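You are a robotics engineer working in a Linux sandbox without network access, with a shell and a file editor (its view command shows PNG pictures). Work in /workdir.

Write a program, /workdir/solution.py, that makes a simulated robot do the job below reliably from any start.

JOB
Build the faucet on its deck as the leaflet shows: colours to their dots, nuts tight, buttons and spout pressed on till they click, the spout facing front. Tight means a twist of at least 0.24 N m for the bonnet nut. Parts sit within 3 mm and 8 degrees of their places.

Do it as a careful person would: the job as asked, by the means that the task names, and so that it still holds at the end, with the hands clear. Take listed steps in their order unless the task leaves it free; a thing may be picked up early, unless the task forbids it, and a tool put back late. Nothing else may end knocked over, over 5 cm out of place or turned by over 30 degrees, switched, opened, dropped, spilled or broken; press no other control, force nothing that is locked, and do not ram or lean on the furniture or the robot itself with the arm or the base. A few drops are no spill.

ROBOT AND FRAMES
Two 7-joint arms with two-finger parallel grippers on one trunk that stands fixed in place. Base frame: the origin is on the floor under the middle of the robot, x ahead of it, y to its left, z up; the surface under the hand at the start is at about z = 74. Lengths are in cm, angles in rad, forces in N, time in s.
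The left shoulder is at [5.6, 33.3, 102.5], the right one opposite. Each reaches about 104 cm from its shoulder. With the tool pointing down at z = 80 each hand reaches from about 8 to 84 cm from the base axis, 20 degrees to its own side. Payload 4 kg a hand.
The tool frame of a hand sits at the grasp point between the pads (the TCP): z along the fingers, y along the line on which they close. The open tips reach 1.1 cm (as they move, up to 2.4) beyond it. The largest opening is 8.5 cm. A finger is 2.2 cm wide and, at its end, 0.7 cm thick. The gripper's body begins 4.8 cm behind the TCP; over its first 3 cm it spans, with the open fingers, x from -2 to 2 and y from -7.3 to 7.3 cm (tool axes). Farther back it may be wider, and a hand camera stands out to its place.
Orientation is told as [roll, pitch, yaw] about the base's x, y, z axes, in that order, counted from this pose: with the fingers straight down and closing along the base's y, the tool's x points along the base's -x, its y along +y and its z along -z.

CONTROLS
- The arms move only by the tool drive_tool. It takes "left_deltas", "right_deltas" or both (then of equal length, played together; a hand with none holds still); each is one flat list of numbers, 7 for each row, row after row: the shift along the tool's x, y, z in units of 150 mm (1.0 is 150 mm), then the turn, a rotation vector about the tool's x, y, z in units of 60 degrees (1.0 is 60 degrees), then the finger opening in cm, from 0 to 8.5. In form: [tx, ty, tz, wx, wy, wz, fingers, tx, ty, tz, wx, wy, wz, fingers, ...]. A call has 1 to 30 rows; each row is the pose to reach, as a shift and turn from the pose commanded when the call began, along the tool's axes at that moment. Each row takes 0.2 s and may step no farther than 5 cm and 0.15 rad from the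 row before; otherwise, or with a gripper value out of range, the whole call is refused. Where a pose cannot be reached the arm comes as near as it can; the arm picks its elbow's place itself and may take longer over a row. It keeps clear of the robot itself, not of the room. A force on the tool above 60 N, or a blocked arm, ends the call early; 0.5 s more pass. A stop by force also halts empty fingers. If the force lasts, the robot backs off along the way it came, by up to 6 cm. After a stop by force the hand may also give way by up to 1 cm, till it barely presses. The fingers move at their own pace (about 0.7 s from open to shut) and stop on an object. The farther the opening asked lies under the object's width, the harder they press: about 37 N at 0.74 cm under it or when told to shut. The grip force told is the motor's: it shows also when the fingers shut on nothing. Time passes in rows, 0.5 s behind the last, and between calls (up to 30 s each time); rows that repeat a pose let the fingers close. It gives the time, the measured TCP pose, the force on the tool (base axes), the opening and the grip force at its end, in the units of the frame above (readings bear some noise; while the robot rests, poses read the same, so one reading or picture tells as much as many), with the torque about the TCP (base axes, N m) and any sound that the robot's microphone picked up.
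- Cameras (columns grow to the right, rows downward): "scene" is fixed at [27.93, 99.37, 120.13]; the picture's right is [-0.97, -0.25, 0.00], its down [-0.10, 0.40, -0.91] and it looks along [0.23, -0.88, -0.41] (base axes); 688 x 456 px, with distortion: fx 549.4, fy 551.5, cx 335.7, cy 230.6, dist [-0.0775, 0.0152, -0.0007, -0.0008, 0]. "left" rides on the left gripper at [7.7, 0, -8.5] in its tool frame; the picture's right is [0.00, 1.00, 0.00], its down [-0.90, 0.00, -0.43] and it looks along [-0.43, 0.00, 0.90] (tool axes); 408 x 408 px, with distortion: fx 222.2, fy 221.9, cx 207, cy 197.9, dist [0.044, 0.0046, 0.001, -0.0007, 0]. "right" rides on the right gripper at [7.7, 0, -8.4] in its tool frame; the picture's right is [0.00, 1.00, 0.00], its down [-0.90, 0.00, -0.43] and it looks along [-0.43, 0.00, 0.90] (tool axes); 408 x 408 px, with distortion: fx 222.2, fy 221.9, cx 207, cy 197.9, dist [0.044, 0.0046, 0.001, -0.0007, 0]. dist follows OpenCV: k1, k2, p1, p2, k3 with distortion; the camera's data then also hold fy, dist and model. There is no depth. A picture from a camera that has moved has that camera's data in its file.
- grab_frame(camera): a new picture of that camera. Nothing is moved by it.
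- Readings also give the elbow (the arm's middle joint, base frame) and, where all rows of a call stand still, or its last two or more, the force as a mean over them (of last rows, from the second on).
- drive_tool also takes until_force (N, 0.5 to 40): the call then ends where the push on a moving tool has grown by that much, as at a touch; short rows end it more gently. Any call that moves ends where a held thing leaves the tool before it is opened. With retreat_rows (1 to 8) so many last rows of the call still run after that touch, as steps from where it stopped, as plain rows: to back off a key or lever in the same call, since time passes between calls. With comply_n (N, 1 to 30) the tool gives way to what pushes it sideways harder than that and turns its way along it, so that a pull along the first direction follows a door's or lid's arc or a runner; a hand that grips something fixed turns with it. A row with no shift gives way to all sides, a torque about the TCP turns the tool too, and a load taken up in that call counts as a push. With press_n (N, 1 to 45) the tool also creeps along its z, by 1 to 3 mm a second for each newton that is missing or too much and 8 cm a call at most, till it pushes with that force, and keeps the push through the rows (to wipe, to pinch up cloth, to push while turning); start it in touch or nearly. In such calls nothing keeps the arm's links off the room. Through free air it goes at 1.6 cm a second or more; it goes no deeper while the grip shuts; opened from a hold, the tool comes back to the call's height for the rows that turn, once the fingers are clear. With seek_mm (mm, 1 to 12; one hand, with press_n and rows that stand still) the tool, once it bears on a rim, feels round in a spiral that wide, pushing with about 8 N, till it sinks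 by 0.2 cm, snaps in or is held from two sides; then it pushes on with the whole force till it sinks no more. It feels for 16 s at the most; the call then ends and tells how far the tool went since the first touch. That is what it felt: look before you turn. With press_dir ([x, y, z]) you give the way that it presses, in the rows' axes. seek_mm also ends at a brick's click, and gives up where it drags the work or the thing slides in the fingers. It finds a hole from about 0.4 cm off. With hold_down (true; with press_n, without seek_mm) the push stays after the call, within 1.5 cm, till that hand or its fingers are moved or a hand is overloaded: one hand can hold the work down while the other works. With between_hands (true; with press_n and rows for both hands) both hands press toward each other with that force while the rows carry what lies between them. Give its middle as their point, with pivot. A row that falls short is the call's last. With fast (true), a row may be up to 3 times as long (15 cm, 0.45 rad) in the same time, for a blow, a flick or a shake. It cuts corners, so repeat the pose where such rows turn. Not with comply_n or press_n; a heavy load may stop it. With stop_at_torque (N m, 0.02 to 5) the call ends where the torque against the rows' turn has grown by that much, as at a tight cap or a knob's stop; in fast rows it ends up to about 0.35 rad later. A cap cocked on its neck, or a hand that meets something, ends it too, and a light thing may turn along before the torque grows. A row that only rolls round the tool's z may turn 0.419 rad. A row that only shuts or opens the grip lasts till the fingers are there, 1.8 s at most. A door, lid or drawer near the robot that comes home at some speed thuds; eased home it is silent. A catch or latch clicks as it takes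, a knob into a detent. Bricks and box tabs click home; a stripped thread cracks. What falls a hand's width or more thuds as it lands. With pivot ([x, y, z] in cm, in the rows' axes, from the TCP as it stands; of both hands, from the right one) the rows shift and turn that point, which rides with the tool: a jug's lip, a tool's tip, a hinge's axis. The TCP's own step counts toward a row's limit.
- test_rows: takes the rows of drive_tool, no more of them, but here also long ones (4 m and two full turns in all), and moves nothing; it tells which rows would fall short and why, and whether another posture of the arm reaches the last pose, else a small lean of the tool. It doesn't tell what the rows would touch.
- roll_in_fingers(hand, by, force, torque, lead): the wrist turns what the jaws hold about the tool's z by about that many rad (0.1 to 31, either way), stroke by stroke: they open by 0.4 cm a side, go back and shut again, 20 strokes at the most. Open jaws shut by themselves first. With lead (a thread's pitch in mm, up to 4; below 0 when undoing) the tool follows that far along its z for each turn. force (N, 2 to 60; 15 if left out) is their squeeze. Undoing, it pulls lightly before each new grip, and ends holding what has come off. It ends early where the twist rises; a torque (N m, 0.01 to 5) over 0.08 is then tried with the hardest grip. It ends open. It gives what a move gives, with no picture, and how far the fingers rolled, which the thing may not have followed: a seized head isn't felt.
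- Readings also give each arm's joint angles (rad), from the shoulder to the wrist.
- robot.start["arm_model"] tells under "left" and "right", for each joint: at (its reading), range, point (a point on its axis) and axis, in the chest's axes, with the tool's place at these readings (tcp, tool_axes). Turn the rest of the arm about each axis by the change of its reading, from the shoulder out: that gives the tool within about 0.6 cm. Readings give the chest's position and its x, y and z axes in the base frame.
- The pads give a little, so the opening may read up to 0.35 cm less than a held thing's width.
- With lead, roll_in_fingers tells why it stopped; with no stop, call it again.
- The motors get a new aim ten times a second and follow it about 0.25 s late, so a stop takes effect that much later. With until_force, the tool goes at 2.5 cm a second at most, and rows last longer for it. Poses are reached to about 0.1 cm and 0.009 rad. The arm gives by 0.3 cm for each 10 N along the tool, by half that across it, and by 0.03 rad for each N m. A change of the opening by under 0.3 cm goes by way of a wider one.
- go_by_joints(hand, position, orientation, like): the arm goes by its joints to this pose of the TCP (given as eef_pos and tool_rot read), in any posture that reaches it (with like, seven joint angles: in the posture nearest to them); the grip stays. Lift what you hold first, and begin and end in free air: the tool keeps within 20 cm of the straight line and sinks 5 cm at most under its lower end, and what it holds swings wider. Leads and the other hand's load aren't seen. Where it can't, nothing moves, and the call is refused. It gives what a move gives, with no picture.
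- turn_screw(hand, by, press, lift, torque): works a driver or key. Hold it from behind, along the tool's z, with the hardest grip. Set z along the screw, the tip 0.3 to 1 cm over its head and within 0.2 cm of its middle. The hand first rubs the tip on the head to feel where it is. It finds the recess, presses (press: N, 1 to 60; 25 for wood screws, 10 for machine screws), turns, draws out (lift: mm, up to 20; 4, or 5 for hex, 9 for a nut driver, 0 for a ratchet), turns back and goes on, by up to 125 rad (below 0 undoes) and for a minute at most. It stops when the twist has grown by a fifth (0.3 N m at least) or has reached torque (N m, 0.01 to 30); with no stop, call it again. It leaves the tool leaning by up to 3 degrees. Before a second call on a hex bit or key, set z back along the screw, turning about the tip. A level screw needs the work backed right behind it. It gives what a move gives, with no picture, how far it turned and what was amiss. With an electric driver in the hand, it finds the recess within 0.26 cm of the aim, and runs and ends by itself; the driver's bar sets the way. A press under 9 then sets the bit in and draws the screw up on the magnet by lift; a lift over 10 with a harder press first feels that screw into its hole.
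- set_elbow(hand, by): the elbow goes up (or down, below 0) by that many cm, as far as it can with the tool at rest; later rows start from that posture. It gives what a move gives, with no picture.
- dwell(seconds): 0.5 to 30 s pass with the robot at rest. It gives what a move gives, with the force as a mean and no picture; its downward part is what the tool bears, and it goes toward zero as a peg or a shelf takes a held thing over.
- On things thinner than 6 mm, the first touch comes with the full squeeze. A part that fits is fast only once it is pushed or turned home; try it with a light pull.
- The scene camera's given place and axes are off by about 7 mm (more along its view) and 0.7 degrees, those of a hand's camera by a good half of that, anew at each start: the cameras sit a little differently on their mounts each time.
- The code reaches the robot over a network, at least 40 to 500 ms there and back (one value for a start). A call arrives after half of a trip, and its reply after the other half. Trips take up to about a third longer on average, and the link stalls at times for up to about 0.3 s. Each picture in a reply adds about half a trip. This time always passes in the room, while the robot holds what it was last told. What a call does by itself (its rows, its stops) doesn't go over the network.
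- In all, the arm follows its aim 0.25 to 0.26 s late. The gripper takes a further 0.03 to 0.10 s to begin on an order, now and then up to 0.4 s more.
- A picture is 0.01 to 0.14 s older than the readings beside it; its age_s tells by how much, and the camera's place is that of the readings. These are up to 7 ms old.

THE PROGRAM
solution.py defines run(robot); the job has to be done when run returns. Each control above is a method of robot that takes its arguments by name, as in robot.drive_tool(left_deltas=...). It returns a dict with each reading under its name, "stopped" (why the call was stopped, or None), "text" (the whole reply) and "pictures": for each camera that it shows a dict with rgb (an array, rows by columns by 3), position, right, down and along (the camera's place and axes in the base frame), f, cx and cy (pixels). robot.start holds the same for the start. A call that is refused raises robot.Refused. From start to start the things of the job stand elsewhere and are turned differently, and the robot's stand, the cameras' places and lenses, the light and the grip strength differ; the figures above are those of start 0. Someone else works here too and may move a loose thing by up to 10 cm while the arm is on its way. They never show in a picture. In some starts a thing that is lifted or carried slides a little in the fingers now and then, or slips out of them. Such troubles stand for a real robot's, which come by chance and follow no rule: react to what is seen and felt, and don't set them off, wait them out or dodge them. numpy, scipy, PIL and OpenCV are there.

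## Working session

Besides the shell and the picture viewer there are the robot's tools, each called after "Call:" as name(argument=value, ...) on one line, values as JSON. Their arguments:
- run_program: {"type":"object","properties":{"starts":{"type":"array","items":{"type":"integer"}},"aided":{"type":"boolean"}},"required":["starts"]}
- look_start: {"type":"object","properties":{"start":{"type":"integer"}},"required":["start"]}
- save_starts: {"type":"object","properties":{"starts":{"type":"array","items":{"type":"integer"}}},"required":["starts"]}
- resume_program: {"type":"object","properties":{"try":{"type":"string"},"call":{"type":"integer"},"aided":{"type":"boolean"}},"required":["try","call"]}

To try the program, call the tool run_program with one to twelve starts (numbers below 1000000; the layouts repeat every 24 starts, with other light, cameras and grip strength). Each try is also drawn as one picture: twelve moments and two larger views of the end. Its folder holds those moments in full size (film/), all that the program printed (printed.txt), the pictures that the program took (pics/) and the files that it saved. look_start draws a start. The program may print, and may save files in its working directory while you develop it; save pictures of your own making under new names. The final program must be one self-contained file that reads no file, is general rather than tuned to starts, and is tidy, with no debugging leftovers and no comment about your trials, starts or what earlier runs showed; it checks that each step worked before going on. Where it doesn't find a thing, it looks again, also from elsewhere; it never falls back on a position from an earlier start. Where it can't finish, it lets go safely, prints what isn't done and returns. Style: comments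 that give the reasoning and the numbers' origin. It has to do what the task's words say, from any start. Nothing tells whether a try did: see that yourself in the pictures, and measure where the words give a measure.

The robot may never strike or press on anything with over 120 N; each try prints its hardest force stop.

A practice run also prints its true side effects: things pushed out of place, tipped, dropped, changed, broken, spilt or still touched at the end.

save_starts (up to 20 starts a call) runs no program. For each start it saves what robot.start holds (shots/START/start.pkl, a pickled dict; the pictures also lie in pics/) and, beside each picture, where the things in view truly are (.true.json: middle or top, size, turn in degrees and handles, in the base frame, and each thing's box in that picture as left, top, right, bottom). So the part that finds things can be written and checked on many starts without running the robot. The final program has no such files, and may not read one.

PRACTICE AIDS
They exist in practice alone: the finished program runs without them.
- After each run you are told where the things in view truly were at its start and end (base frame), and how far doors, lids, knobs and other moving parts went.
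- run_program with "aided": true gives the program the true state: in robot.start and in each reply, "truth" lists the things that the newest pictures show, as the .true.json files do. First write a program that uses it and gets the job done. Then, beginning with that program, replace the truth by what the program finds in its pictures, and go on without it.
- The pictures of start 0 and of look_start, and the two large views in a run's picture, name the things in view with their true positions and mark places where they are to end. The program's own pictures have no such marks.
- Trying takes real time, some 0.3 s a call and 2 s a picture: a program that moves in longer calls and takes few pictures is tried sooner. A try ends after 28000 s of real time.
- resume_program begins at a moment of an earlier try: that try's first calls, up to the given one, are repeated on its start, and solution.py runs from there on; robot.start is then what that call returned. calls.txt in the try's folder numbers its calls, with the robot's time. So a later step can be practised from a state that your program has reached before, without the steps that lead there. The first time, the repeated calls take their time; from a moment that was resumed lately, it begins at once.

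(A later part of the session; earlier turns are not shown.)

```bash
cd /workdir; cat src/d_find.py src/d_find2.py
```

```text
# --------------------------------------------------------------------------------- finding

class Plan:
    """A grid over a stretch of the bench, onto which the pictures are laid, level by level."""
    CELL = 0.2

    def __init__(self, views, low, high):
        self.views, self.low = views, np.array(low[:2], float)
        self.x, self.y = np.meshgrid(*(np.arange(low[k], high[k], self.CELL) for k in (0, 1)), indexing="ij")

    def tint(self, name, z):
        """The weighted sum of a tint over the views, and the sum of the weights."""
        total, weights = np.zeros((2, *self.x.shape), np.float32)
        for view in self.views:
            # Sights flatter than 48 degrees from upright show more of a part's flank than of its top.
            reach = 1.1 * (view.eye[2] - z)
            low, high = (np.clip((view.eye[:2] + r - self.low) / self.CELL, 0, self.x.shape).astype(int)
                         for r in (-reach, reach))
            if (high > low).all():
                x, y = self.x[low[0]:high[0], :1].astype(np.float32), self.y[:1, low[1]:high[1]].astype(np.float32)
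                value, free = view.sample(name, view.project(x, y, float(z)))
                weight = ramp(np.hypot(x - float(view.eye[0]), y - float(view.eye[1])), float(reach), 0.4 * float(reach))
                total[low[0]:high[0], low[1]:high[1]] += weight * value
                weights[low[0]:high[0], low[1]:high[1]] += weight * free
        return total, weights

    def ring(self, name, z, inner, outer, lobes=0):
        """Mean of a tint on a ring round each cell; with lobes, that harmonic of it (complex)."""
        n = int(np.ceil(outer / self.CELL))
        x, y = np.mgrid[-n:n + 1, -n:n + 1] * self.CELL
        ring = ((np.hypot(x, y) >= inner - 0.01) & (np.hypot(x, y) <= outer + 0.01)).astype(np.float32)
        ring /= ring.sum()
        total, weights = self.tint(name, z)
        weights = cv2.filter2D(weights, -1, ring)
        if lobes:
            wave = ring * np.exp(1j * lobes * np.arctan2(y, x))
            total = cv2.filter2D(total, -1, wave.real) + 1j * cv2.filter2D(total, -1, wave.imag)
        else:
            total = cv2.filter2D(total, -1, ring)
        return total / np.maximum(weights, 1e-3), weights > 0.05

    def likeness(self, zones, colour, floor):
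        """How well each cell matches the zones (0 to 1), and a cross's yaw there."""
        shares, yaw = [], np.zeros_like(self.x)
        for name, z, inner, outer in zones:
            if name == "cross":
                wave, known = self.ring("grey", floor + z, inner, outer, lobes=4)
                share, yaw = np.minimum(np.abs(wave) / 0.17, 1), np.angle(wave) / 4
            else:
                tint = name.lstrip("-").replace("own", colour or "")
                share, known = self.ring(tint, floor + z, inner, outer)
                share = 1 - share if name[0] == "-" else share
            shares.append(np.clip(share, 0, 1) * known)
        return np.prod(shares, 0) ** (2 / len(shares)), yaw

    def covered(self, outline):
        mask = np.zeros(self.x.shape, np.uint8)
        cv2.fillConvexPoly(mask, np.round((outline[:, 1::-1] - self.low[::-1]) / self.CELL).astype(np.int32), 1)
        return mask > 0

    def peaks(self, zones, colour, floor, allowed, count, least):
        """The best matching places: (likeness, position, yaw)."""
        score, yaw = self.likeness(zones, colour, floor)
        score = score * allowed
        found = []
        while len(found) < count and score.max() > least:
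            k = np.unravel_index(np.argmax(score), score.shape)
            found.append((float(score[k]), np.array([self.x[k], self.y[k], floor]), float(yaw[k])))
            score[np.hypot(self.x - self.x[k], self.y - self.y[k]) < 2.5] = 0
        return found


def facing(views, pos, count=3):
    """The views that look most steeply down on a place."""
    usable = [v for v in views if v.shows(np.array([pos]), 0.3)[0]]
    return sorted(usable, key=lambda v: apart(v.eye, pos) / (v.eye[2] - pos[2]))[:count]


def measure(views, thing, span):
    """Fit a standing part to the pictures.  Returns the fitted part and the strength of its edges."""
    freedoms = on_table(span)
    if thing.kind in (HANDLE, SPOUT):
        freedoms.append(spin(UP, 0.15))
    if thing.kind is SPOUT:
        freedoms.append(spin(thing.axes[:, 1], 0.05))   # it leans on its peg
    pos, axes, quality = fit(views, thing.kind.shape, thing.pos, thing.axes, freedoms)
    return Thing(thing.kind, thing.colour, pos, axes), quality


def by_edges(view, thing):
    """A part measured anew by its edges alone, if they show within 0.4 cm of where it should be; else None."""
    twist = [spin(UP, 0.1)] if thing.kind is HANDLE or not thing.upright else []
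    pos, axes, quality = fit([view], thing.kind.shape, thing.pos, thing.axes, on_table(0.6) + twist, thing.middle)
    found = replace(thing, pos=pos, axes=axes)
    note("edges", thing.name, round(quality, 2), found.middle - thing.middle)  # DEV
    if quality < 0.2:   # bare mat gives less
        return None
    if thing.kind is SPOUT and thing.upright:   # the hand sees it end-on, so its place cannot be bettered
        return thing
    return found if apart(found.middle, thing.middle) < 0.4 and (quality > 0.25 or not thing.upright) else None


def candidates(plan, kind, colour, floor, allowed, count):
    """Parts of one kind in the plan, as (score, part); colours and edges must both agree."""
    found = []
    for likeness, pos, yaw in plan.peaks(kind.zones, colour, floor, allowed, count, 0.15):
        views = facing(plan.views, pos + kind.height * UP)
        thing, quality = measure(views, Thing(kind, colour, pos, turn(yaw * UP)), 0.6)
        found.append((likeness * quality, thing))
    return found


def find_dot(views, colour, near=None):
    """A coloured dot on the deck's grey top: (likeness, position), or None."""
    low, high = BENCH if near is None else (near[:2] - 4, near[:2] + 4)
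    zones = [("own", 0, 0, 0.5), ("grey", 0, 1.0, 1.25)]
    found = [peak[:2] for view in views for peak in Plan([view], low, high).peaks(zones, colour, DECK_TOP, 1, 1, 0.4)]
    return max(found, key=lambda peak: peak[0], default=None)


@dataclass
class Deck:
    pos: np.ndarray   # the foot of the middle post
    yaw: float        # of its x, which points to the back
    sides: dict       # for each dot's colour, +1 on the left or -1 on the right

    def at(self, x, y, z):
        return np.r_[(self.pos + turn(self.yaw * UP) @ [x, y, 0])[:2], z]

    def outline(self):
        return rectangle(self.at(0, DECK_MIDDLE_Y, TABLE), self.yaw, (-DECK_HALF[0], DECK_HALF[0]), DECK_HALF[1])


def rectangle(origin, yaw, x_range, half_y):
    (near, far), y = x_range, half_y
    return origin + np.array([(near, -y, 0), (far, -y, 0), (far, y, 0), (near, y, 0)]) @ turn(yaw * UP).T


def find_deck(views):
    """The deck from its two dots, which lie 20.4 apart along its front."""
    red, blue = (find_dot(views, colour) for colour in ("red", "blue"))
    if red is None or blue is None or abs(apart(red[1], blue[1]) - 2 * VALVE_Y) > 2.5:
        return None
    side = 1 if red[1][1] > blue[1][1] else -1
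    left = side * (red[1] - blue[1])
    yaw = np.arctan2(-left[0], left[1])
    return Deck((red[1] + blue[1]) / 2 - DOT_X * heading(yaw), yaw, {"red": side, "blue": -side})


DOT, VALVE_RIM, HOLE = flat(0.7), flat(1.03, 1.35), flat(1.41)


def calibrate(views, deck):
    """Solve for both cameras' mount errors and the deck's place, from the deck's known marks.

    First the dots alone, found by colour however far off; then, twice, all marks by their edges.
    Returns the median misfit in pixels.
    """
    cameras = list({id(v.camera): v.camera for v in views}.values())
    dots = [(DOT, (DOT_X, side * VALVE_Y, DECK_TOP), 1.0, colour) for colour, side in deck.sides.items()]
    rims = [(VALVE_RIM, (0, side * VALVE_Y, VALVE_TOP), 0.5, None) for side in (1, -1)]
    for marks in [dots] + 2 * [dots + rims + [(HOLE, (0, HOLE_Y, DECK_TOP), 0.7, None)]]:
        sightings = []
        for view, (shape, place, weight, colour) in itertools.product(views, marks):
            pos = deck.at(*place)
            if marks is dots:
                dot = find_dot([view], colour, pos)
                if dot is None:
                    continue
                pos = dot[1]
            rim = circle(pos, shape[0].rings[-1][0] + 0.2, 8)
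            if view.shows(rim, 0.3).all() and apart(view.eye, pos) < 1.1 * (view.eye[2] - pos[2]):
                pos, _, quality = fit([view], shape, pos, np.eye(3), on_table(0.4))
                if quality > 0.35:
                    sightings.append((view, place, view.pixels(pos), weight))
        if min(sum(s[0].camera is camera for s in sightings) for camera in cameras) < 4:
            return np.inf

        def misfit(x):
            deck.pos[:2], deck.yaw = x[:2], x[2]
            for k, camera in enumerate(cameras):
                camera.error = x[3 + 6 * k:9 + 6 * k].copy()
            for view in views:
                view.refresh()
            # The mounts are told to be off by some 0.4 cm and 0.007 rad; a mark reads to 0.15 px.
            prior = [camera.error * 0.15 / np.repeat([0.4, 0.007], 3) for camera in cameras]
            return np.concatenate([w * (v.pixels(deck.at(*place)) - uv) for v, place, uv, w in sightings] + prior)

        guess = np.concatenate([deck.pos[:2], [deck.yaw]] + [camera.error for camera in cameras])
        best = least_squares(misfit, guess, loss="soft_l1", f_scale=0.2, x_scale="jac")
        left_over = np.median(np.abs(misfit(best.x)))
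    return left_over


def find_leaflet(views, deck):
    """Middle of the leaflet's lower edge and its yaw: paper just within its outline, mat just outside."""
    across = np.linspace(1 - LEAFLET_HALF, LEAFLET_HALF - 1, 14)
    ends = [(side, z) for side in (-1, 1) for z in (0.5, 1, 1.5, 2, 3, 4, 5)]
    inner = np.array([(0.5 * LEAFLET_LEAN, y, 0.5) for y in across]
                     + [(z * LEAFLET_LEAN, side * (LEAFLET_HALF - 0.5), z) for side, z in ends])
    outer = np.array([(-0.9, y, 0) for y in across] + [(z - 0.5, side * (LEAFLET_HALF + 1.0), 0) for side, z in ends])
    best, spans = np.r_[deck.at(22, 2.5, 0)[:2], 0], np.array([12, 14, 0.24])   # it stands behind the gaskets
    for per_side in (12, 4):
        grid = best + spans * np.array(list(itertools.product(np.linspace(-1, 1, 2 * per_side + 1), repeat=3)))
        cos, sin = np.cos(grid[:, 2:]), np.sin(grid[:, 2:])
        score = 1
        for tint, q in (("paper", inner), ("mat", outer)):
            points = np.dstack([grid[:, :1] + cos * q[:, 0] - sin * q[:, 1], grid[:, 1:2] + sin * q[:, 0] + cos * q[:, 1],
                                TABLE + q[:, 2] + 0 * cos])
            total, seen = np.sum([view.sample(tint, view.pixels(points)) for view in facing_region(views, best[:2], 42)], 0)
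            score = score * (total / np.maximum(seen, 0.5)).mean(1)
        good = score >= score.max() - 0.01
        best, spans = grid[good].mean(0) if per_side == 4 else grid[np.argmax(score)], spans * 1.5 / per_side
    return np.r_[best[:2], TABLE], best[2]


def facing_region(views, pos, radius):
    return [view for view in views if apart(view.eye, pos) < radius] or views


def outlines(plan, mask):
    """The patches of a mask over a plan, largest first, as (area, convex outline on the table)."""
    found = cv2.findContours(mask.astype(np.uint8), cv2.RETR_EXTERNAL, cv2.CHAIN_APPROX_SIMPLE)[0]
    hulls = [cv2.convexHull(outline) for outline in found]
    return sorted(((cv2.contourArea(hull) * plan.CELL ** 2,
                    np.c_[plan.low + plan.CELL * hull[:, 0, ::-1], np.full(len(hull), TABLE)]) for hull in hulls),
                  key=lambda patch: -patch[0])


def patches(plan, tint, z, closing):
    """Where a tint prevails: specks under 0.8 cm are dropped and gaps under closing are bridged."""
    total, weights = plan.tint(tint, z)
    mask = cv2.morphologyEx((total > 0.4 * weights + 0.01).astype(np.uint8), cv2.MORPH_OPEN, np.ones((5, 5), np.uint8))
    return cv2.morphologyEx(mask, cv2.MORPH_CLOSE, np.ones((2 * int(closing / plan.CELL / 2) + 1,) * 2, np.uint8))


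def mat_outline(plan):
    return outlines(plan, patches(plan, "mat", TABLE, 1.0))[0][1]


def blocks(plan):
    """Outlines of the wooden racks and holders on the mat."""
    mat = mat_outline(plan)
    return [outline for area, outline in outlines(plan, patches(plan, "wood", TABLE + 1.3, 1.0))
            if area > 10 and depth_inside(mat, outline.mean(0)) > 0]


def find_spout(views, near, span):
    """The standing spout near a place: grey along its bend and not beside it.  Returns (score, part)."""
    line = spout_line(np.linspace(0, PI, 11))
    offsets = np.arange(-span, span + 0.1, 0.6)
    grid = np.array(list(itertools.product(offsets + near[0], offsets + near[1], np.arange(0, 2 * PI, PI / 24))))
    cos, sin = np.cos(grid[:, 2:]), np.sin(grid[:, 2:])
    views = facing(views, np.r_[near[:2], TABLE + 10], 4)
    if not views:
        return 0.0, None

    def share(tint, q):
        points = np.dstack([grid[:, :1] + cos * q[:, 0] - sin * q[:, 1], grid[:, 1:2] + sin * q[:, 0] + cos * q[:, 1],
                            HOLDER_TOP + q[:, 2] + 0 * cos])
        total, seen = np.sum([view.sample(tint, view.pixels(points)) for view in views], 0)
        return (total / np.maximum(seen, 0.5)).mean(1)

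    holder = np.array([(x, y, 0) for x in (-2, 0, 2.5, 5, 7) for y in (-2, 2)], float)
    score = (share("grey", line) * (1 - share("grey", np.vstack([line[3:8] + 1.8 * EY, line[3:8] - 1.8 * EY])))
             * (0.3 + share("warm", holder)))
    x, y, yaw = grid[np.argmax(score)]
    spout, quality = measure(views, Thing(SPOUT, None, np.array([x, y, HOLDER_TOP]), turn(yaw * UP)), 0.6)
    return float(score.max() * quality), spout




# A part that has fallen may lie in any attitude, on anything.

def resting_tips(kind):
    """The angles from upright at which a part rests on level ground: the long sides of its profile's hull."""
    if kind in (HANDLE, SPOUT):
        return np.array([0, PI] if kind is HANDLE else [PI / 2])
    profile = np.vstack([kind.shape[0].outer, kind.shape[0].outer * [-1, 1]]).astype(np.float32)
    hull = cv2.convexHull(profile)[:, 0]
    sides = np.roll(hull, -1, 0) - hull
    return np.array([abs(np.arctan2(dz, dr)) for dr, dz in sides if dz >= 0 and np.hypot(dr, dz) > 0.8])


def attitudes(kind, tips):
    """A part's axes at some angles from upright, in all directions: 0.26 rad apart, or 1 cm at the ends of a long one."""
    spins = {HANDLE: np.arange(6) * PI / 12, SPOUT: [PI / 2, -PI / 2]}.get(kind, [0.0])
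    ways = max(24, 2 * PI * kind.reach)
    return [turn(way * UP) @ turn(tip * EY) @ turn(about * UP) for about in spins
            for tip in tips if tip < 1.6 or kind not in REVERSIBLE
            for way in np.linspace(0, 2 * PI, max(1, round(ways * np.sin(tip))), endpoint=False)]


def share_seen(views, tint, points):
    """For each row of points, the share that shows a tint."""
    total, seen = sum((np.array(view.sample(tint, view.pixels(points))) for view in views),
                      np.zeros((2, *points.shape[:2]))).sum(2)
    return total / np.maximum(seen, points.shape[1])


def body_points(thing, count=25):
    """Points just under a part's surface."""
    body = np.vstack([piece.surface(0.8) for piece in thing.kind.shape])
    return body[::len(body) // count + 1] @ thing.axes.T + thing.pos


def overlap(views, thing, tint="strange"):
    """How well a part's silhouette and the patches of a tint round it cover each other, from 0 to 1."""
    both, either = 0, 1
    for view in views:
        # Drawn three times as fine as the picture, since a button is only 25 pixels wide.
        shape, near = np.zeros(3 * view.size[::-1], np.uint8), np.zeros(view.size[::-1], np.uint8)
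        for piece in thing.kind.shape:
            rings = np.round(3 * view.pixels(piece.surface() @ thing.axes.T + thing.pos) + 1).astype(np.int32)
            for pair in zip(rings.reshape(-1, 12, 2), rings.reshape(-1, 12, 2)[1:]):
                cv2.fillConvexPoly(shape, cv2.convexHull(np.vstack(pair)), 255)
        shape = cv2.resize(shape, tuple(view.size), interpolation=cv2.INTER_AREA)
        ball = circle(0 * UP, thing.kind.reach + 1.5) @ view.axes.T + thing.middle
        cv2.fillConvexPoly(near, np.round(view.pixels(ball)).astype(np.int32), 1)
        shown, free = view.tints[tint] * near, view.tints["free"] > 127
        both += np.minimum(shown, shape)[free].sum()
        either += np.maximum(shown, shape)[free].sum()
    return both / either


def scan(views, thing, shifts, tint):
    """The best of those shifts of a part in which it shows a tint, by its colour and its edges: (score, part)."""
    body = body_points(thing)
    for name in dict.fromkeys((tint, thing.tint)):
        share = share_seen(views, name, body + shifts[:, None]) if len(shifts) else np.zeros(0)
        shifts, share = shifts[share > 0.35], share[share > 0.35]
    total, count = np.zeros(len(shifts)), 0
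    for view in views if len(shifts) else []:
        points, _, normal = edges_in_view(view, thing.kind.shape, thing.pos + shifts.mean(0), thing.axes)
        few = slice(0, None, len(points) // 50 + 1)
        if len(points) >= 8:
            moved = view.pixels(points[few] + (shifts - shifts.mean(0))[:, None]).astype(np.float32)
            total, count = total + view.edge_strength(moved, normal[few]).sum(1), count + moved.shape[1]
    if not count:
        return 0.0, thing
    score = np.sqrt(share) * total / count + 0.2 * share_seen(views, "strange", body + shifts[:, None])
    return score.max(), replace(thing, pos=thing.pos + shifts[np.argmax(score)])


def into_colour(views, thing):
    """Shift and turn a part till the most of it shows its colour; this draws it in from farther off than edges do."""
    for k, (moves, _) in enumerate(search_rounds(6)):
        moves, body = moves * 0.8 ** k, body_points(thing, 80)
        turns = moves[:, 3:] * 1.5 / thing.kind.reach
        share = share_seen(views, thing.tint, body + moves[:, None, :3] + np.cross(turns[:, None], body - thing.middle))
        best = np.argmax(share - 0.02 * np.linalg.norm(moves, axis=1))
        thing = thing.turned(turns[best], thing.middle)
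        thing.pos += moves[best, :3]
    return thing


def measure_fallen(views, thing, level):
    """Fit a fallen part, on level ground by its place and yaw, else in all its freedoms.  Returns (score, part)."""
    twist = min(0.6 / thing.kind.reach, 0.3)
    freedoms = on_table(0.3) + [spin(UP, twist)] + ([] if level else [slide(UP, 0.45), spin(EX, twist), spin(EY, twist)])
    thing = into_colour(views, thing) if thing.kind is SPOUT else thing
    pos, axes, quality = fit(views, thing.kind.shape, thing.pos, thing.axes, freedoms, thing.middle)
    thing = replace(thing, pos=pos, axes=axes)
    return quality * np.sqrt(share_seen(views, thing.tint, body_points(thing)[None])[0]), thing


def tinted(views, tint, kind, spots):
    """Whether a tint shows round each of some spots as it would round a part's middle."""
    rings = [(BEND, 1.0), (BEND, 3.0)] if kind is SPOUT else [(0.3, 0.8), (0.8 * min(kind.radius, 2.6), 0.6), (1.0, 2.0)]
    return share_seen(views, tint, spots[:, None] + np.vstack([circle(z * UP, r, 8) for r, z in rings])) > 0.2


def resting_places(room, kind, spots, axes, overhang):
    """A part's middle over those spots where it would stay: it touches on every side of its middle."""
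    cloud = (kind.surface[::len(kind.surface) // 90 + 1] - kind.middle) @ axes.T
    inner = cloud - 0.5 * unit(cloud * [1, 1, 0])   # the room's outlines are true only to 0.5 cm
    under, beside = (room.tops((spots[:, None] + points).reshape(-1, 3), margin).reshape(len(spots), -1) - cloud[:, 2]
                     for points, margin in ((inner, 0), (cloud, 0.5)))
    z = under.max(1)
    stays = ((beside > z[:, None] - 0.3) @ (cloud @ circle(0 * UP, 1, 8).T > -overhang)).all(1)
    middles = np.c_[spots[:, :2], z][stays]
    # The room's columns stand higher than the round and sloping things in them.
    return np.vstack([middles, middles[~room.level(middles, kind.radius)] - 0.7 * UP])


def find_fallen(views, part, room, places, tint, sites, credit):
    """How a part may lie, on one of the places that show a tint or caught on one of the sites, as (score, part).

    credit(part) weighs what is found by how likely it is beforehand.
    """
    kind, offers = part.kind, []

    def offer(near, axes, middles, rests):
        if len(near) > 1 and len(middles):
            score, thing = scan(near, replace(part, pos=-axes @ kind.middle, axes=axes), middles, tint)
            offers.append((score * credit(thing) * (1.1 if rests else 1), thing, rests))

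    leaning = np.arange(*{HANDLE: (1, 4), SPOUT: (5, 8)}.get(kind, (1, 12))) * PI / 12
    tiles = np.floor(places[:, :2] / 6)
    for tile in np.unique(tiles, axis=0):
        spots = places[(tiles == tile).all(1)]
        near = facing(views, spots.mean(0))
        spots = spots[tinted(near, tint, kind, spots)]
        uneven = spots[~room.level(spots, kind.reach)]
        for axes in attitudes(kind, resting_tips(kind)) if len(spots) else []:
            offer(near, axes, resting_places(room, kind, spots, axes, 1.3), True)
        for axes in attitudes(kind, leaning) if len(uneven) else []:
            offer(near, axes, resting_places(room, kind, uneven, axes, 0.3), False)
    caught = np.array(list(itertools.product(*2 * [np.arange(-1.2, 1.3, 0.3)], np.arange(0, 8.1, 0.5))))
    for site in sites:
        for axes in [part.axes] + ([] if kind is SPOUT else attitudes(kind, np.r_[0, leaning[:5]])):
            offer(facing(views, site), axes, site + axes @ kind.middle + caught, False)
    found = []
    for _, thing, rests in sorted(offers, key=lambda o: -o[0])[:20]:
        on_level = rests and kind is not SPOUT and room.level(thing.middle[None], 0.5)[0]
        score, thing = measure_fallen(facing(views, thing.middle, 4), thing, on_level)
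        found.append((score * (1 if on_level else 0.92), thing))
    return found
```

```bash
cd /workdir; cat src/f_arm.py src/g_bench.py
```

```text
# ------------------------------------------------------------------------------------ arms

SHOULDER = np.array([5.6, 33.3, 0.0])   # from the chest
SAFE_TIPS = TABLE + 13.0                # empty fingers travel over the tallest loose part, wherever it may be


class Arm:
    """One arm.  Rows count from the commanded pose, which no reading tells, so it is kept in aim."""

    def __init__(self, robot, hand):
        self.robot, self.hand, self.side = robot, hand, 1 if hand == "left" else -1
        self.reply = robot.start
        self.shoulder = np.array(robot.start["chest position"]) + SHOULDER * [1, self.side, 1]
        self.rest = Pose(np.array([42.0, 52.0 * self.side, TABLE + 26]), 0.0)
        self.opening = self.read("width")
        self.aim = self.goal = self.pose(self.wrist_bearing())
        self.held = None     # the part in the jaws, in the tool frame
        self.balked = []     # goals that ended in trouble; the next plan shuns them
        self.heard = ""
        self.camera = Camera(robot.start["pictures"][hand], *self.frame())

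    def read(self, name):
        return self.reply[f"{self.hand}_{name}"]

    def frame(self):
        return (np.array(self.read("eef_pos"), float),
                Rotation.from_euler("xyz", self.read("tool_rot")).as_matrix() @ READING_ZERO)

    def outward(self, pos):
        return np.arctan2(pos[1] - self.shoulder[1], pos[0] - self.shoulder[0])

    def wrist(self, pose):
        """Where the wrist is in a pose, from the shoulder."""
        return pose.pos - WRIST_BACK * pose.axes[:, 2] - self.shoulder

    def stretch(self, pose):
        return np.linalg.norm(self.wrist(pose))

    def wrist_bend(self, pose):
        """The angle between the forearm and the fingers in a pose, with the elbow up."""
        along, stretch = unit(self.wrist(pose)), self.stretch(pose)
        dip = np.arccos(np.clip((stretch ** 2 + FOREARM ** 2 - UPPER_ARM ** 2) / (2 * stretch * FOREARM), -1, 1))
        return np.arccos((np.cos(dip) * along - np.sin(dip) * unit(UP - along[2] * along)) @ pose.axes[:, 2])

    def unfolded(self, pose):
        """A pose, moved outward if the wrist would be too near the shoulder there or higher up."""
        wrist = self.wrist(pose)
        lack = np.sqrt(FOLDED ** 2 - np.clip(wrist[2], 0, FOLDED) ** 2) - np.hypot(*wrist[:2])
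        return pose.shifted(lack * unit(wrist * [1, 1, 0])) if lack > 0 else pose

    def wrist_bearing(self):
        """The bearing, roughly, from the last joint: it tells which way round the wrist is wound."""
        return self.outward(self.frame()[0]) - self.side * self.read("joint angles")[6]

    def pose(self, near=None):
        """The measured pose, its bearing counted within half a turn of near (or of the aim's)."""
        (pos, axes), near = self.frame(), self.aim.bearing if near is None else near
        return Pose(pos, near + wrap(np.arctan2(axes[0, 1], -axes[1, 1]) - near), np.arctan2(axes[2, 0], -axes[2, 2]))

    def load(self):
        """The held part in the base frame."""
        return self.held.carried(*self.frame())

    def look(self):
        reply = self.robot.grab_frame(camera=self.hand)
        self.heard += str(reply.get("heard", ""))
        dev_look(self, reply)  # DEV
        return View(reply["pictures"][self.hand], self.camera, self.read("width"), *self.frame())

    def clicked(self):
        return "snap" in self.heard or "click" in self.heard

    def call(self, control, **arguments):
        try:
            self.reply = getattr(self.robot, control)(**arguments)
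        except self.robot.Refused as refusal:
            raise Trouble(f"the {self.hand} arm refused a move ({refusal})") from None
        self.heard += str(self.reply.get("heard", ""))
        return self.reply["stopped"] or ""

    def drive(self, poses, **options):
        """Go through poses, one to a row.  Returns whether a touch asked for in options ended it."""
        for first in range(0, len(poses), 30):
            rows, origin, axes, some = [], self.aim.pos, self.aim.axes, poses[first:first + 30]
            for pose in some:
                twist = Rotation.from_matrix(axes.T @ pose.axes).as_rotvec()
                rows += [*((pose.pos - origin) @ axes / 15), *(twist / (PI / 3)), self.opening]
            stop = self.call("drive_tool", **{f"{self.hand}_deltas": [float(x) for x in rows]}, **options)
            short = any("out of reach" in key for key in self.reply)
            self.aim = self.pose((self.aim.bearing + some[-1].bearing) / 2) if stop or short else some[-1]
            if "left the tool" in stop:
                raise self.lose()
            if short or (stop and not options):
                raise Trouble(f"the {self.hand} arm did not get there ({stop or 'out of reach'})")
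            if stop:
                return True
        return False

    def lose(self):
        """Note that the jaws are empty, and where the part was last."""
        lost, self.held = self.held and self.load(), None
        return Trouble("the part left the fingers", lost)

    def move(self, *goals, step=4.0):
        """A free move.  The arm arrives within about 0.15 cm, so the reading slowly mends the aim."""
        poses = [self.aim]
        for goal in goals:
            poses += poses[-1].toward(goal, step)
        self.drive(poses[1:] + 2 * poses[-1:])
        now = self.pose()
        self.aim = Pose(*(a + 0.3 * (b - a) for a, b in ((self.aim.pos, now.pos), (self.aim.bearing, now.bearing),
                                                         (self.aim.tilt, now.tilt))))

    def settle(self, goal):
        """Take out what is left of a move's error; friction in the joints leaves some 0.07 cm."""
        for _ in range(4):
            error = goal.pos - self.pose().pos
            if np.hypot(*error[:2]) < 0.05 and abs(error[2]) < 0.12:
                break
            self.drive(3 * [self.aim.shifted(0.8 * error)])
            self.check_jaws()

    def check_jaws(self):
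        """Empty jaws reach the opening asked and so stop pressing, or they shut."""
        if self.held and (self.read("gripper_force") < 3 or self.read("width") < 0.3):
            raise self.lose()

    def travel(self, goal, room, opening=None):
        """Go over all obstacles to above goal; it ends higher than goal where the room demands."""
        self.goal, self.opening = goal, self.opening if opening is None else opening
        way = [self.aim] + [self.unfolded(pose) for pose in self.aim.toward(goal, 2.4)]
        if self.held:
            sagging = self.held.surface() + [0, 0, 0.7]   # it may slide down in the jaws
            way = room.route(way, np.vstack([gripper_points(self.read("width")), sagging]), 0)
        else:
            way = room.route(way, gripper_points(self.read("width"), self.opening), SAFE_TIPS + tip_reach(self.opening))
        # The first pose is repeated, so that the lagging arm is up before it moves off.
        self.move(way[0], *way, step=3.5)
        self.check_jaws()

    def lower(self, z, force, step):
        """Go straight down till the TCP is at z or something pushes back.  Returns whether it touched."""
        poses = self.aim.toward(self.aim.at_height(z), step)
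        return self.drive(poses + 2 * poses[-1:], until_force=force)

    def ease_off(self):
        """Aim at where the tool is, so that it stops pushing."""
        self.drive(2 * [replace(self.aim, pos=self.pose().pos)])

    def set_jaws(self, opening):
        self.opening = float(np.clip(opening, 0, 8.5))
        self.drive(4 * [self.aim])

    def roll(self, **arguments):
        """Turn what the jaws stand round, stroke by stroke.  Returns whether its twist rose, and how far they rolled."""
        stop = self.call("roll_in_fingers", hand=self.hand, **arguments)
        self.aim, self.opening = self.pose(self.wrist_bearing()), self.read("width")
        return bool(stop), self.reply["fingers rolled"]

    def take_posture(self, pose):
        """Go by the joints to a pose, elbow up and the last joint in the middle of its range."""
        out = self.outward(pose.pos)
        like = [-self.side * out, 0.4, 0, 1.5, 0, 1.2, -self.side * (pose.bearing - out)]
        angles = Rotation.from_matrix(pose.axes @ READING_ZERO).as_euler("xyz")
        self.call("go_by_joints", hand=self.hand, position=pose.pos.tolist(), orientation=angles.tolist(),
                  like=[float(x) for x in like])
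        self.aim = self.pose(pose.bearing)

    def park(self, room):
        """Out of the other arm's way.  Elbow and wrist wander from move to move; here they are set right."""
        if np.linalg.norm(self.aim.pos - self.rest.pos) > 1:
            self.travel(self.rest, room)
        joints = self.read("joint angles")
        if abs(joints[2]) > 0.8 or abs(joints[4]) > 1.2:
            with suppress(Trouble):   # the posture that it has will do, if less well
                self.take_posture(self.rest)


# ------------------------------------------------------------------------------- the bench

LOOKING_DOWN = 0.445   # the tilt at which a hand's camera looks straight down
SURVEY_Z = TABLE + 37
# Three staggered rows of camera places, (x, tilt, ys): every spot shows in two pictures at least,
# though the fingers hide a wedge of each.
SURVEY = [(43, 0.1, range(-66, 58, 20)), (56, 0.35, range(-56, 50, 20)), (73, LOOKING_DOWN, range(-66, 58, 20))]
LEAST_SCORE = 0.22   # colour times edge strength: a part scores over 0.3, a look-alike under 0.2
SURE_SCORE = 0.4     # with any attitude allowed, a look-alike can score nearly this


class Bench:
    """What is known of the bench, and the looking that keeps it up to date."""

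    def __init__(self, robot):
        self.arms = [Arm(robot, hand) for hand in ("left", "right")]
        self.deck = self.leaflet = self.mat = None
        self.fixtures = []    # columns of the racks and holders
        self.pedestals = []   # where the gaskets lay at first
        self.peg = None       # and where the spout stood
        self.loose, self.mounted = [], []
        self.mirages = []     # where a part seemed to be, but was not

    # ---- the room

    def room(self, without=None, site=None):
        """The obstacles; but for one loose part, and for what stands on one site of the deck."""
        if self.mat is None:
            return Room([], HOLDER_TOP + SPOUT.height)
        columns = [(self.deck.outline(), DECK_TOP)] + self.fixtures
        columns += [(circle(self.deck.at(0, y, 0), 1.4), top)
                    for y, top in ((VALVE_Y, VALVE_TOP), (0, POST_TOP), (-VALVE_Y, VALVE_TOP)) if y != site]
        columns += [(circle(pos, 1.5), RACK_TOP + 0.8) for pos in self.pedestals
                    if without is None or apart(pos, without.pos) > 1.5]
        for thing in self.loose + self.mounted:
            if thing is not without and (site is None or self.site_under(thing) != site):
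                columns += thing.columns()
        foot, yaw = self.leaflet
        for z in np.arange(0, LEAFLET_HEIGHT, 0.5):
            columns.append((rectangle(foot, yaw, (z * LEAFLET_LEAN, 18), LEAFLET_HALF), TABLE + z + 0.5))
        return Room(columns)

    def site_under(self, thing):
        return next((y for y in SITES if apart(thing.pos, self.deck.at(0, y, 0)) < 1.5), None)

    def room_round(self, thing):
        """The obstacles to gripping a loose part."""
        return self.room(without=thing, site=self.site_under(thing))

    def engage(self, arm):
        """Clear the way for one arm."""
        for other in self.arms:
            if other is not arm:
                other.park(self.room())

    def picture(self, arm, eye, bearing=0.0, tilt=LOOKING_DOWN):
        """A picture from eye, or from as near to it as the arm gets."""
        pose, room = Pose(np.zeros(3), bearing, tilt), self.room()
        pose = pose.shifted(eye - pose.axes @ arm.camera.mount_pos)
        while arm.stretch(pose) > STRETCH - 2:
            pose = pose.shifted(-heading(arm.outward(pose.pos)))
        self.engage(arm)
        with suppress(Trouble):
            arm.travel(pose, room, opening=0)
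            low = max(pose.pos[2], room.lowest(pose, gripper_points(0), 2.0) + 1.5)
            if low < arm.aim.pos[2] - 2:
                arm.lower(low, 4, 0.5)
        return arm.look()

    def look_round(self, pos, height):
        """Four pictures from round a place; the fingers hide the near side of each, so they lie toward the wrist."""
        arm = self.nearer_arm(pos)
        # Close to the shoulder the hand has to look from the side, with the wrist toward the middle of the bench.
        bearing = 0.0 if apart(pos, arm.shoulder) > 44 else arm.outward(pos) + arm.side * 2.0
        return [self.picture(arm, np.r_[pos[:2], TABLE] + height * turn(bearing * UP) @ [x, y, 1], bearing)
                for x, y in ((-0.26, -0.26), (0.07, -0.26), (0.07, 0.26), (-0.26, 0.26))]

    def nearer_arm(self, pos):
        return min(self.arms, key=lambda arm: apart(arm.shoulder, pos))

    # ---- the first look

    def explore(self):
        for arm in self.arms:
            arm.take_posture(arm.rest)
        views = self.survey()
        for arm in self.arms:
            arm.camera.mat = mat_colour([view.rgb for view in views if view.camera is arm.camera])
        for view in views:
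            view.refresh()
        self.deck = find_deck(views)
        if self.deck is None:
            views += self.survey(shift=(-6, -8))
            self.deck = find_deck(views)
        if self.deck is None:
            raise GiveUp("the deck was not found")
        # With the cameras as they come, all is known to a cm, which is enough to go near the deck.
        plan = Plan(views, *BENCH)
        holders = [(outline.min(0) + outline.max(0)) / 2 for outline in blocks(plan)]
        holders.sort(key=lambda pos: -apart(pos, self.deck.pos))
        spout_views = self.spot_spout(holders[:4], -5) or self.spot_spout(holders, 1)
        if not spout_views:
            raise GiveUp("the spout was not found")
        self.chart(plan)
        self.calibrate(views)
        for view in spout_views:
            view.refresh()
        self.loose = [measure(spout_views, self.loose[0], 1.0)[0]]
        self.peg = self.loose[0].pos
        self.chart(plan)
        if not self.take_stock(plan):
            self.take_stock(Plan(views + self.survey(shift=(-6, -8)), *BENCH))
        self.note_fixtures(plan)
        dev_chart(self, views)  # DEV

    def survey(self, shift=(0, 0)):
        return [self.picture(arm, np.array([x + shift[0], y + shift[1], SURVEY_Z]), 0.0, tilt)
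                for arm in self.arms for row, (x, tilt, ys) in enumerate(SURVEY)
                for y in ys[::arm.side * (1 if row % 2 else -1)] if y * arm.side > 0]

    def calibrate(self, views):
        """Close pictures of the deck, from sides that tell a camera's shift from its turn."""
        for rise in (0, 3):
            for arm in self.arms:
                y, across = arm.side * 3, -arm.side * PI / 2
                for x, y, z, bearing, tilt in ((-7, y, 22, 0, LOOKING_DOWN), (2, y, 21, 0, 0),
                                               (0, -2, 22, across, 0.25), (0, 2, 21, -across * 0.7, 0.1)):
                    views = views + [self.picture(arm, self.deck.at(x, y, DECK_TOP + z + rise), bearing, tilt)]
            misfit = calibrate(views, self.deck)
            note("calibration", misfit, self.deck, [arm.camera.error for arm in self.arms])  # DEV
            if misfit < 0.3:
                return
        raise GiveUp("the cameras could not be calibrated on the deck")

    def spot_spout(self, holders, ahead):
        """Find the spout on one of some blocks.  Its arch shows well only from the side.  Returns the pictures."""
        for middle in holders:
            views = [self.picture(self.nearer_arm(middle), np.r_[middle[:2] + (ahead, y), SURVEY_Z]) for y in (-9, 9)]
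            score, spout = find_spout(views, middle, 5.4)
            note("spout", middle, score, spout and (spout.pos, spout.yaw, spout.axes[:, 2]))  # DEV
            if score > 0.12:   # chrome mirrors the mat, so even the spout scores low
                self.loose.append(spout)
                return views
        return []

    def chart(self, plan):
        self.mat, self.leaflet = mat_outline(plan), find_leaflet(plan.views, self.deck)

    def open_ground(self, plan):
        """Where a part can stand: on the mat, 2 cm within its edge, but not under the deck or the leaflet."""
        mat = cv2.erode(plan.covered(self.mat).astype(np.uint8), np.ones((21, 21), np.uint8), borderValue=0) > 0
        return mat & ~plan.covered(self.deck.outline()) & ~plan.covered(rectangle(*self.leaflet, (0, 18), LEAFLET_HALF))

    def take_stock(self, plan):
        """Find the parts of the kit; the best matches claim their places first.  Returns whether all are there."""
        ground, wanted, offers = self.open_ground(plan), {}, []
        for kind, colour, count in KIT:
            wanted[kind, colour] = count
            offers += candidates(plan, kind, colour, RACK_TOP if kind is GASKET else TABLE, ground, count + 6)
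        self.loose = [thing for thing in self.loose if thing.kind is SPOUT]
        for score, thing in sorted(offers, key=lambda offer: -offer[0]):
            clash = any(apart(thing.pos, other.pos) < 0.8 * (thing.kind.radius + other.kind.radius)
                        for other in self.loose if other.kind is not SPOUT)
            if score > LEAST_SCORE and wanted[thing.kind, thing.colour] and not clash:
                wanted[thing.kind, thing.colour] -= 1
                self.loose.append(thing)
                note("stock", thing.name, round(score, 2), thing.pos, round(thing.yaw, 2))  # DEV
            elif score > 0.15:  # DEV
                note("  rejected", thing.name, round(score, 2), thing.pos)  # DEV
        note("missing", [(k.name, c, n) for (k, c), n in wanted.items() if n])  # DEV
        return not any(wanted.values())

    def note_fixtures(self, plan):
        self.pedestals = sorted((thing.pos for thing in self.loose if thing.kind is GASKET), key=lambda pos: pos[1])
        self.fixtures = [(circle(self.peg, 0.6), PEG_TOP)]
        if len(self.pedestals) == 3:
            left = self.pedestals[2] - self.pedestals[0]
            self.fixtures.append((rectangle(self.pedestals[1], np.arctan2(-left[0], left[1]), (-3, 3), 12.5), TABLE + 0.6))
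        for outline in blocks(plan):
            middle = outline.mean(0)
            if all(apart(middle, thing.pos) > (7 if thing.kind is GASKET else 1.5)   # neither that board nor a brass part
                   for thing in self.loose if thing.kind is not SPOUT):
                self.fixtures.append((outline, HOLDER_TOP if depth_inside(outline, self.peg) > 0 else TABLE + 2.4))

    # ---- finding a part again

    def standing_near(self, views, thing, floor, span):
        """Upright parts of one sort within span of a thing, other than those known to be elsewhere: (score, part)."""
        plan = Plan(views, np.maximum(thing.pos[:2] - span - 4, BENCH[0]), np.minimum(thing.pos[:2] + span + 4, BENCH[1] + 4))
        ground = self.open_ground(plan) & (np.hypot(plan.x - thing.pos[0], plan.y - thing.pos[1]) < span)
        return [(score, found) for score, found in candidates(plan, thing.kind, thing.colour, floor, ground, 5)
                if all(apart(found.pos, other.pos) > 2 for other in self.loose if other is not thing)]

    def sight(self, view, thing):
        """Measure a part anew in one close picture: where it was, else within the 10 cm that it may have been moved."""
        def by_colours(span):
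            offers = self.standing_near([view], thing, thing.pos[2], span) if thing.upright and thing.kind.zones else []
            score, found = max(offers, key=lambda offer: offer[0], default=(0, None))
            offers and note("sight", thing.name, span, round(score, 2), found and found.pos - thing.pos)  # DEV
            return found if score > LEAST_SCORE else None

        found = by_colours(2.5) or by_edges(view, thing) or by_colours(12)
        if found is None:
            raise Trouble(f"the {thing.name} is not where it was", thing)
        thing.pos, thing.axes = found.pos, found.axes

    def likeliest(self, views, part, span):
        """The likeliest way for a part to lie within span of its last place: (score, part).

        Strange patches on the bare mat are tried first; only then the deck, the posts and the holders.
        """
        def credit(thing):
            grey_on_grey = thing.tint == "grey" and depth_inside(self.deck.outline(), thing.middle) > -1
            known = (any(apart(thing.middle, other.middle) < 1 for other in self.loose)
                     or any(np.linalg.norm(thing.middle - other.middle) < 1 for other in self.mounted if other.kind is thing.kind))
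            on_its_head = 1 if thing.lean < 2.3 else 0.85 if thing.kind is HANDLE else 0.96
            return ((0 if known else 1) * (0.75 if grey_on_grey else 1) * on_its_head
                    * 0.6 ** sum(np.linalg.norm(thing.middle - place) < 1.5 for place in self.mirages))

        def rated(offers):
            for score, thing in offers:
                near = facing(views, thing.middle, 4)
                if thing.kind is BUTTON:   # its few edges fit any attitude, but its colour gives a sharp outline
                    score += 0.8 * (overlap(near, thing, thing.tint) - 0.85)
                yield (score + 0.4 * overlap(near, thing)) * credit(thing), thing

        room, plan = self.room(), Plan(views, *BENCH)
        for view in views:
            view.mark_strange(room, self.mat)
        near = (plan.covered(self.mat) & ~plan.covered(rectangle(*self.leaflet, (0, 18), LEAFLET_HALF))
                & (np.hypot(plan.x - part.middle[0], plan.y - part.middle[1]) < span))
        places = np.c_[plan.x[near], plan.y[near]]
        places = np.c_[places, room.tops(places, 0)]
        places = places[places[:, 2] < DECK_TOP + 0.6]
        sites = [self.deck.at(0, y, DECK_TOP - 1.8 if y == HOLE_Y else DECK_TOP) for y in SITES]
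        sites += self.pedestals if part.kind is GASKET else []
        sites = [site for site in sites if apart(site, part.middle) < span + part.kind.reach]
        if part.kind is SPOUT:
            spout = find_spout(views, self.peg, 0.6)[1]
            offers = list(rated([measure(facing(views, spout.middle, 4), spout, 0.3)[::-1]] if spout else []))
        else:
            offers = list(rated(measure_fallen(facing(views, thing.middle, 4), thing, True)
                                for _, thing in self.standing_near(views, part, TABLE, span + 1)))
        for tint, caught_on in (("strange", []), (part.tint, sites)):
            offers += rated(find_fallen(views, part, room, places, tint, caught_on, credit))
            best = max(offers, key=lambda offer: offer[0], default=(0.0, part))
            if best[0] > SURE_SCORE and overlap(facing(views, best[1].middle, 4), best[1]) > 0.4:
                break
        dev_offers(self, views, part, offers)  # DEV
        note("likeliest", part.name, span, tint, [(round(s, 2), t.middle, round(t.lean, 2)) for s, t in sorted(offers, key=lambda o: -o[0])[:4]])  # DEV
        return best

    def search(self, part):
        """Find a part that has gone astray: round its last place first, then over the whole bench, twice."""
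        views = self.look_round(part.middle, max(27, 23 + part.kind.height))
        score, found = self.likeliest(views, part, 20)
        for enough, shift in ((SURE_SCORE, (0, 0)), (LEAST_SCORE, (-6, -8))):
            if score < enough:
                views += self.survey(shift)
                score, found = self.likeliest(views, part, 160)
        if score < LEAST_SCORE / 2:
            raise GiveUp(f"the {part.name} was not found")
        self.loose.append(found)   # so that the close look keeps clear of it
        views = self.look_round(found.middle, 15 + found.middle[2] - TABLE + max(found.kind.reach - 2, 0))
        self.loose.remove(found)
        close_score, close = self.likeliest(views, found, 2)
        if close_score < 0.5 * score:
            self.mirages.append(found.middle)
            raise Trouble(f"a close look does not show the {part.name}", part)
        self.ground(close)
        self.loose.append(close)
        dev_found(close)  # DEV
        return close

    def ground(self, thing):
        """Pictures from above tell a height only to some 0.3 cm; a part that seems to lie in the ground is put on it."""
        for level in (TABLE, DECK_TOP):
            lack = level - thing.surface()[:, 2].min()
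            if 0 < lack < 0.6 and (level == TABLE or depth_inside(self.deck.outline(), thing.middle) > -0.5):
                thing.pos = thing.pos + lack * UP
```

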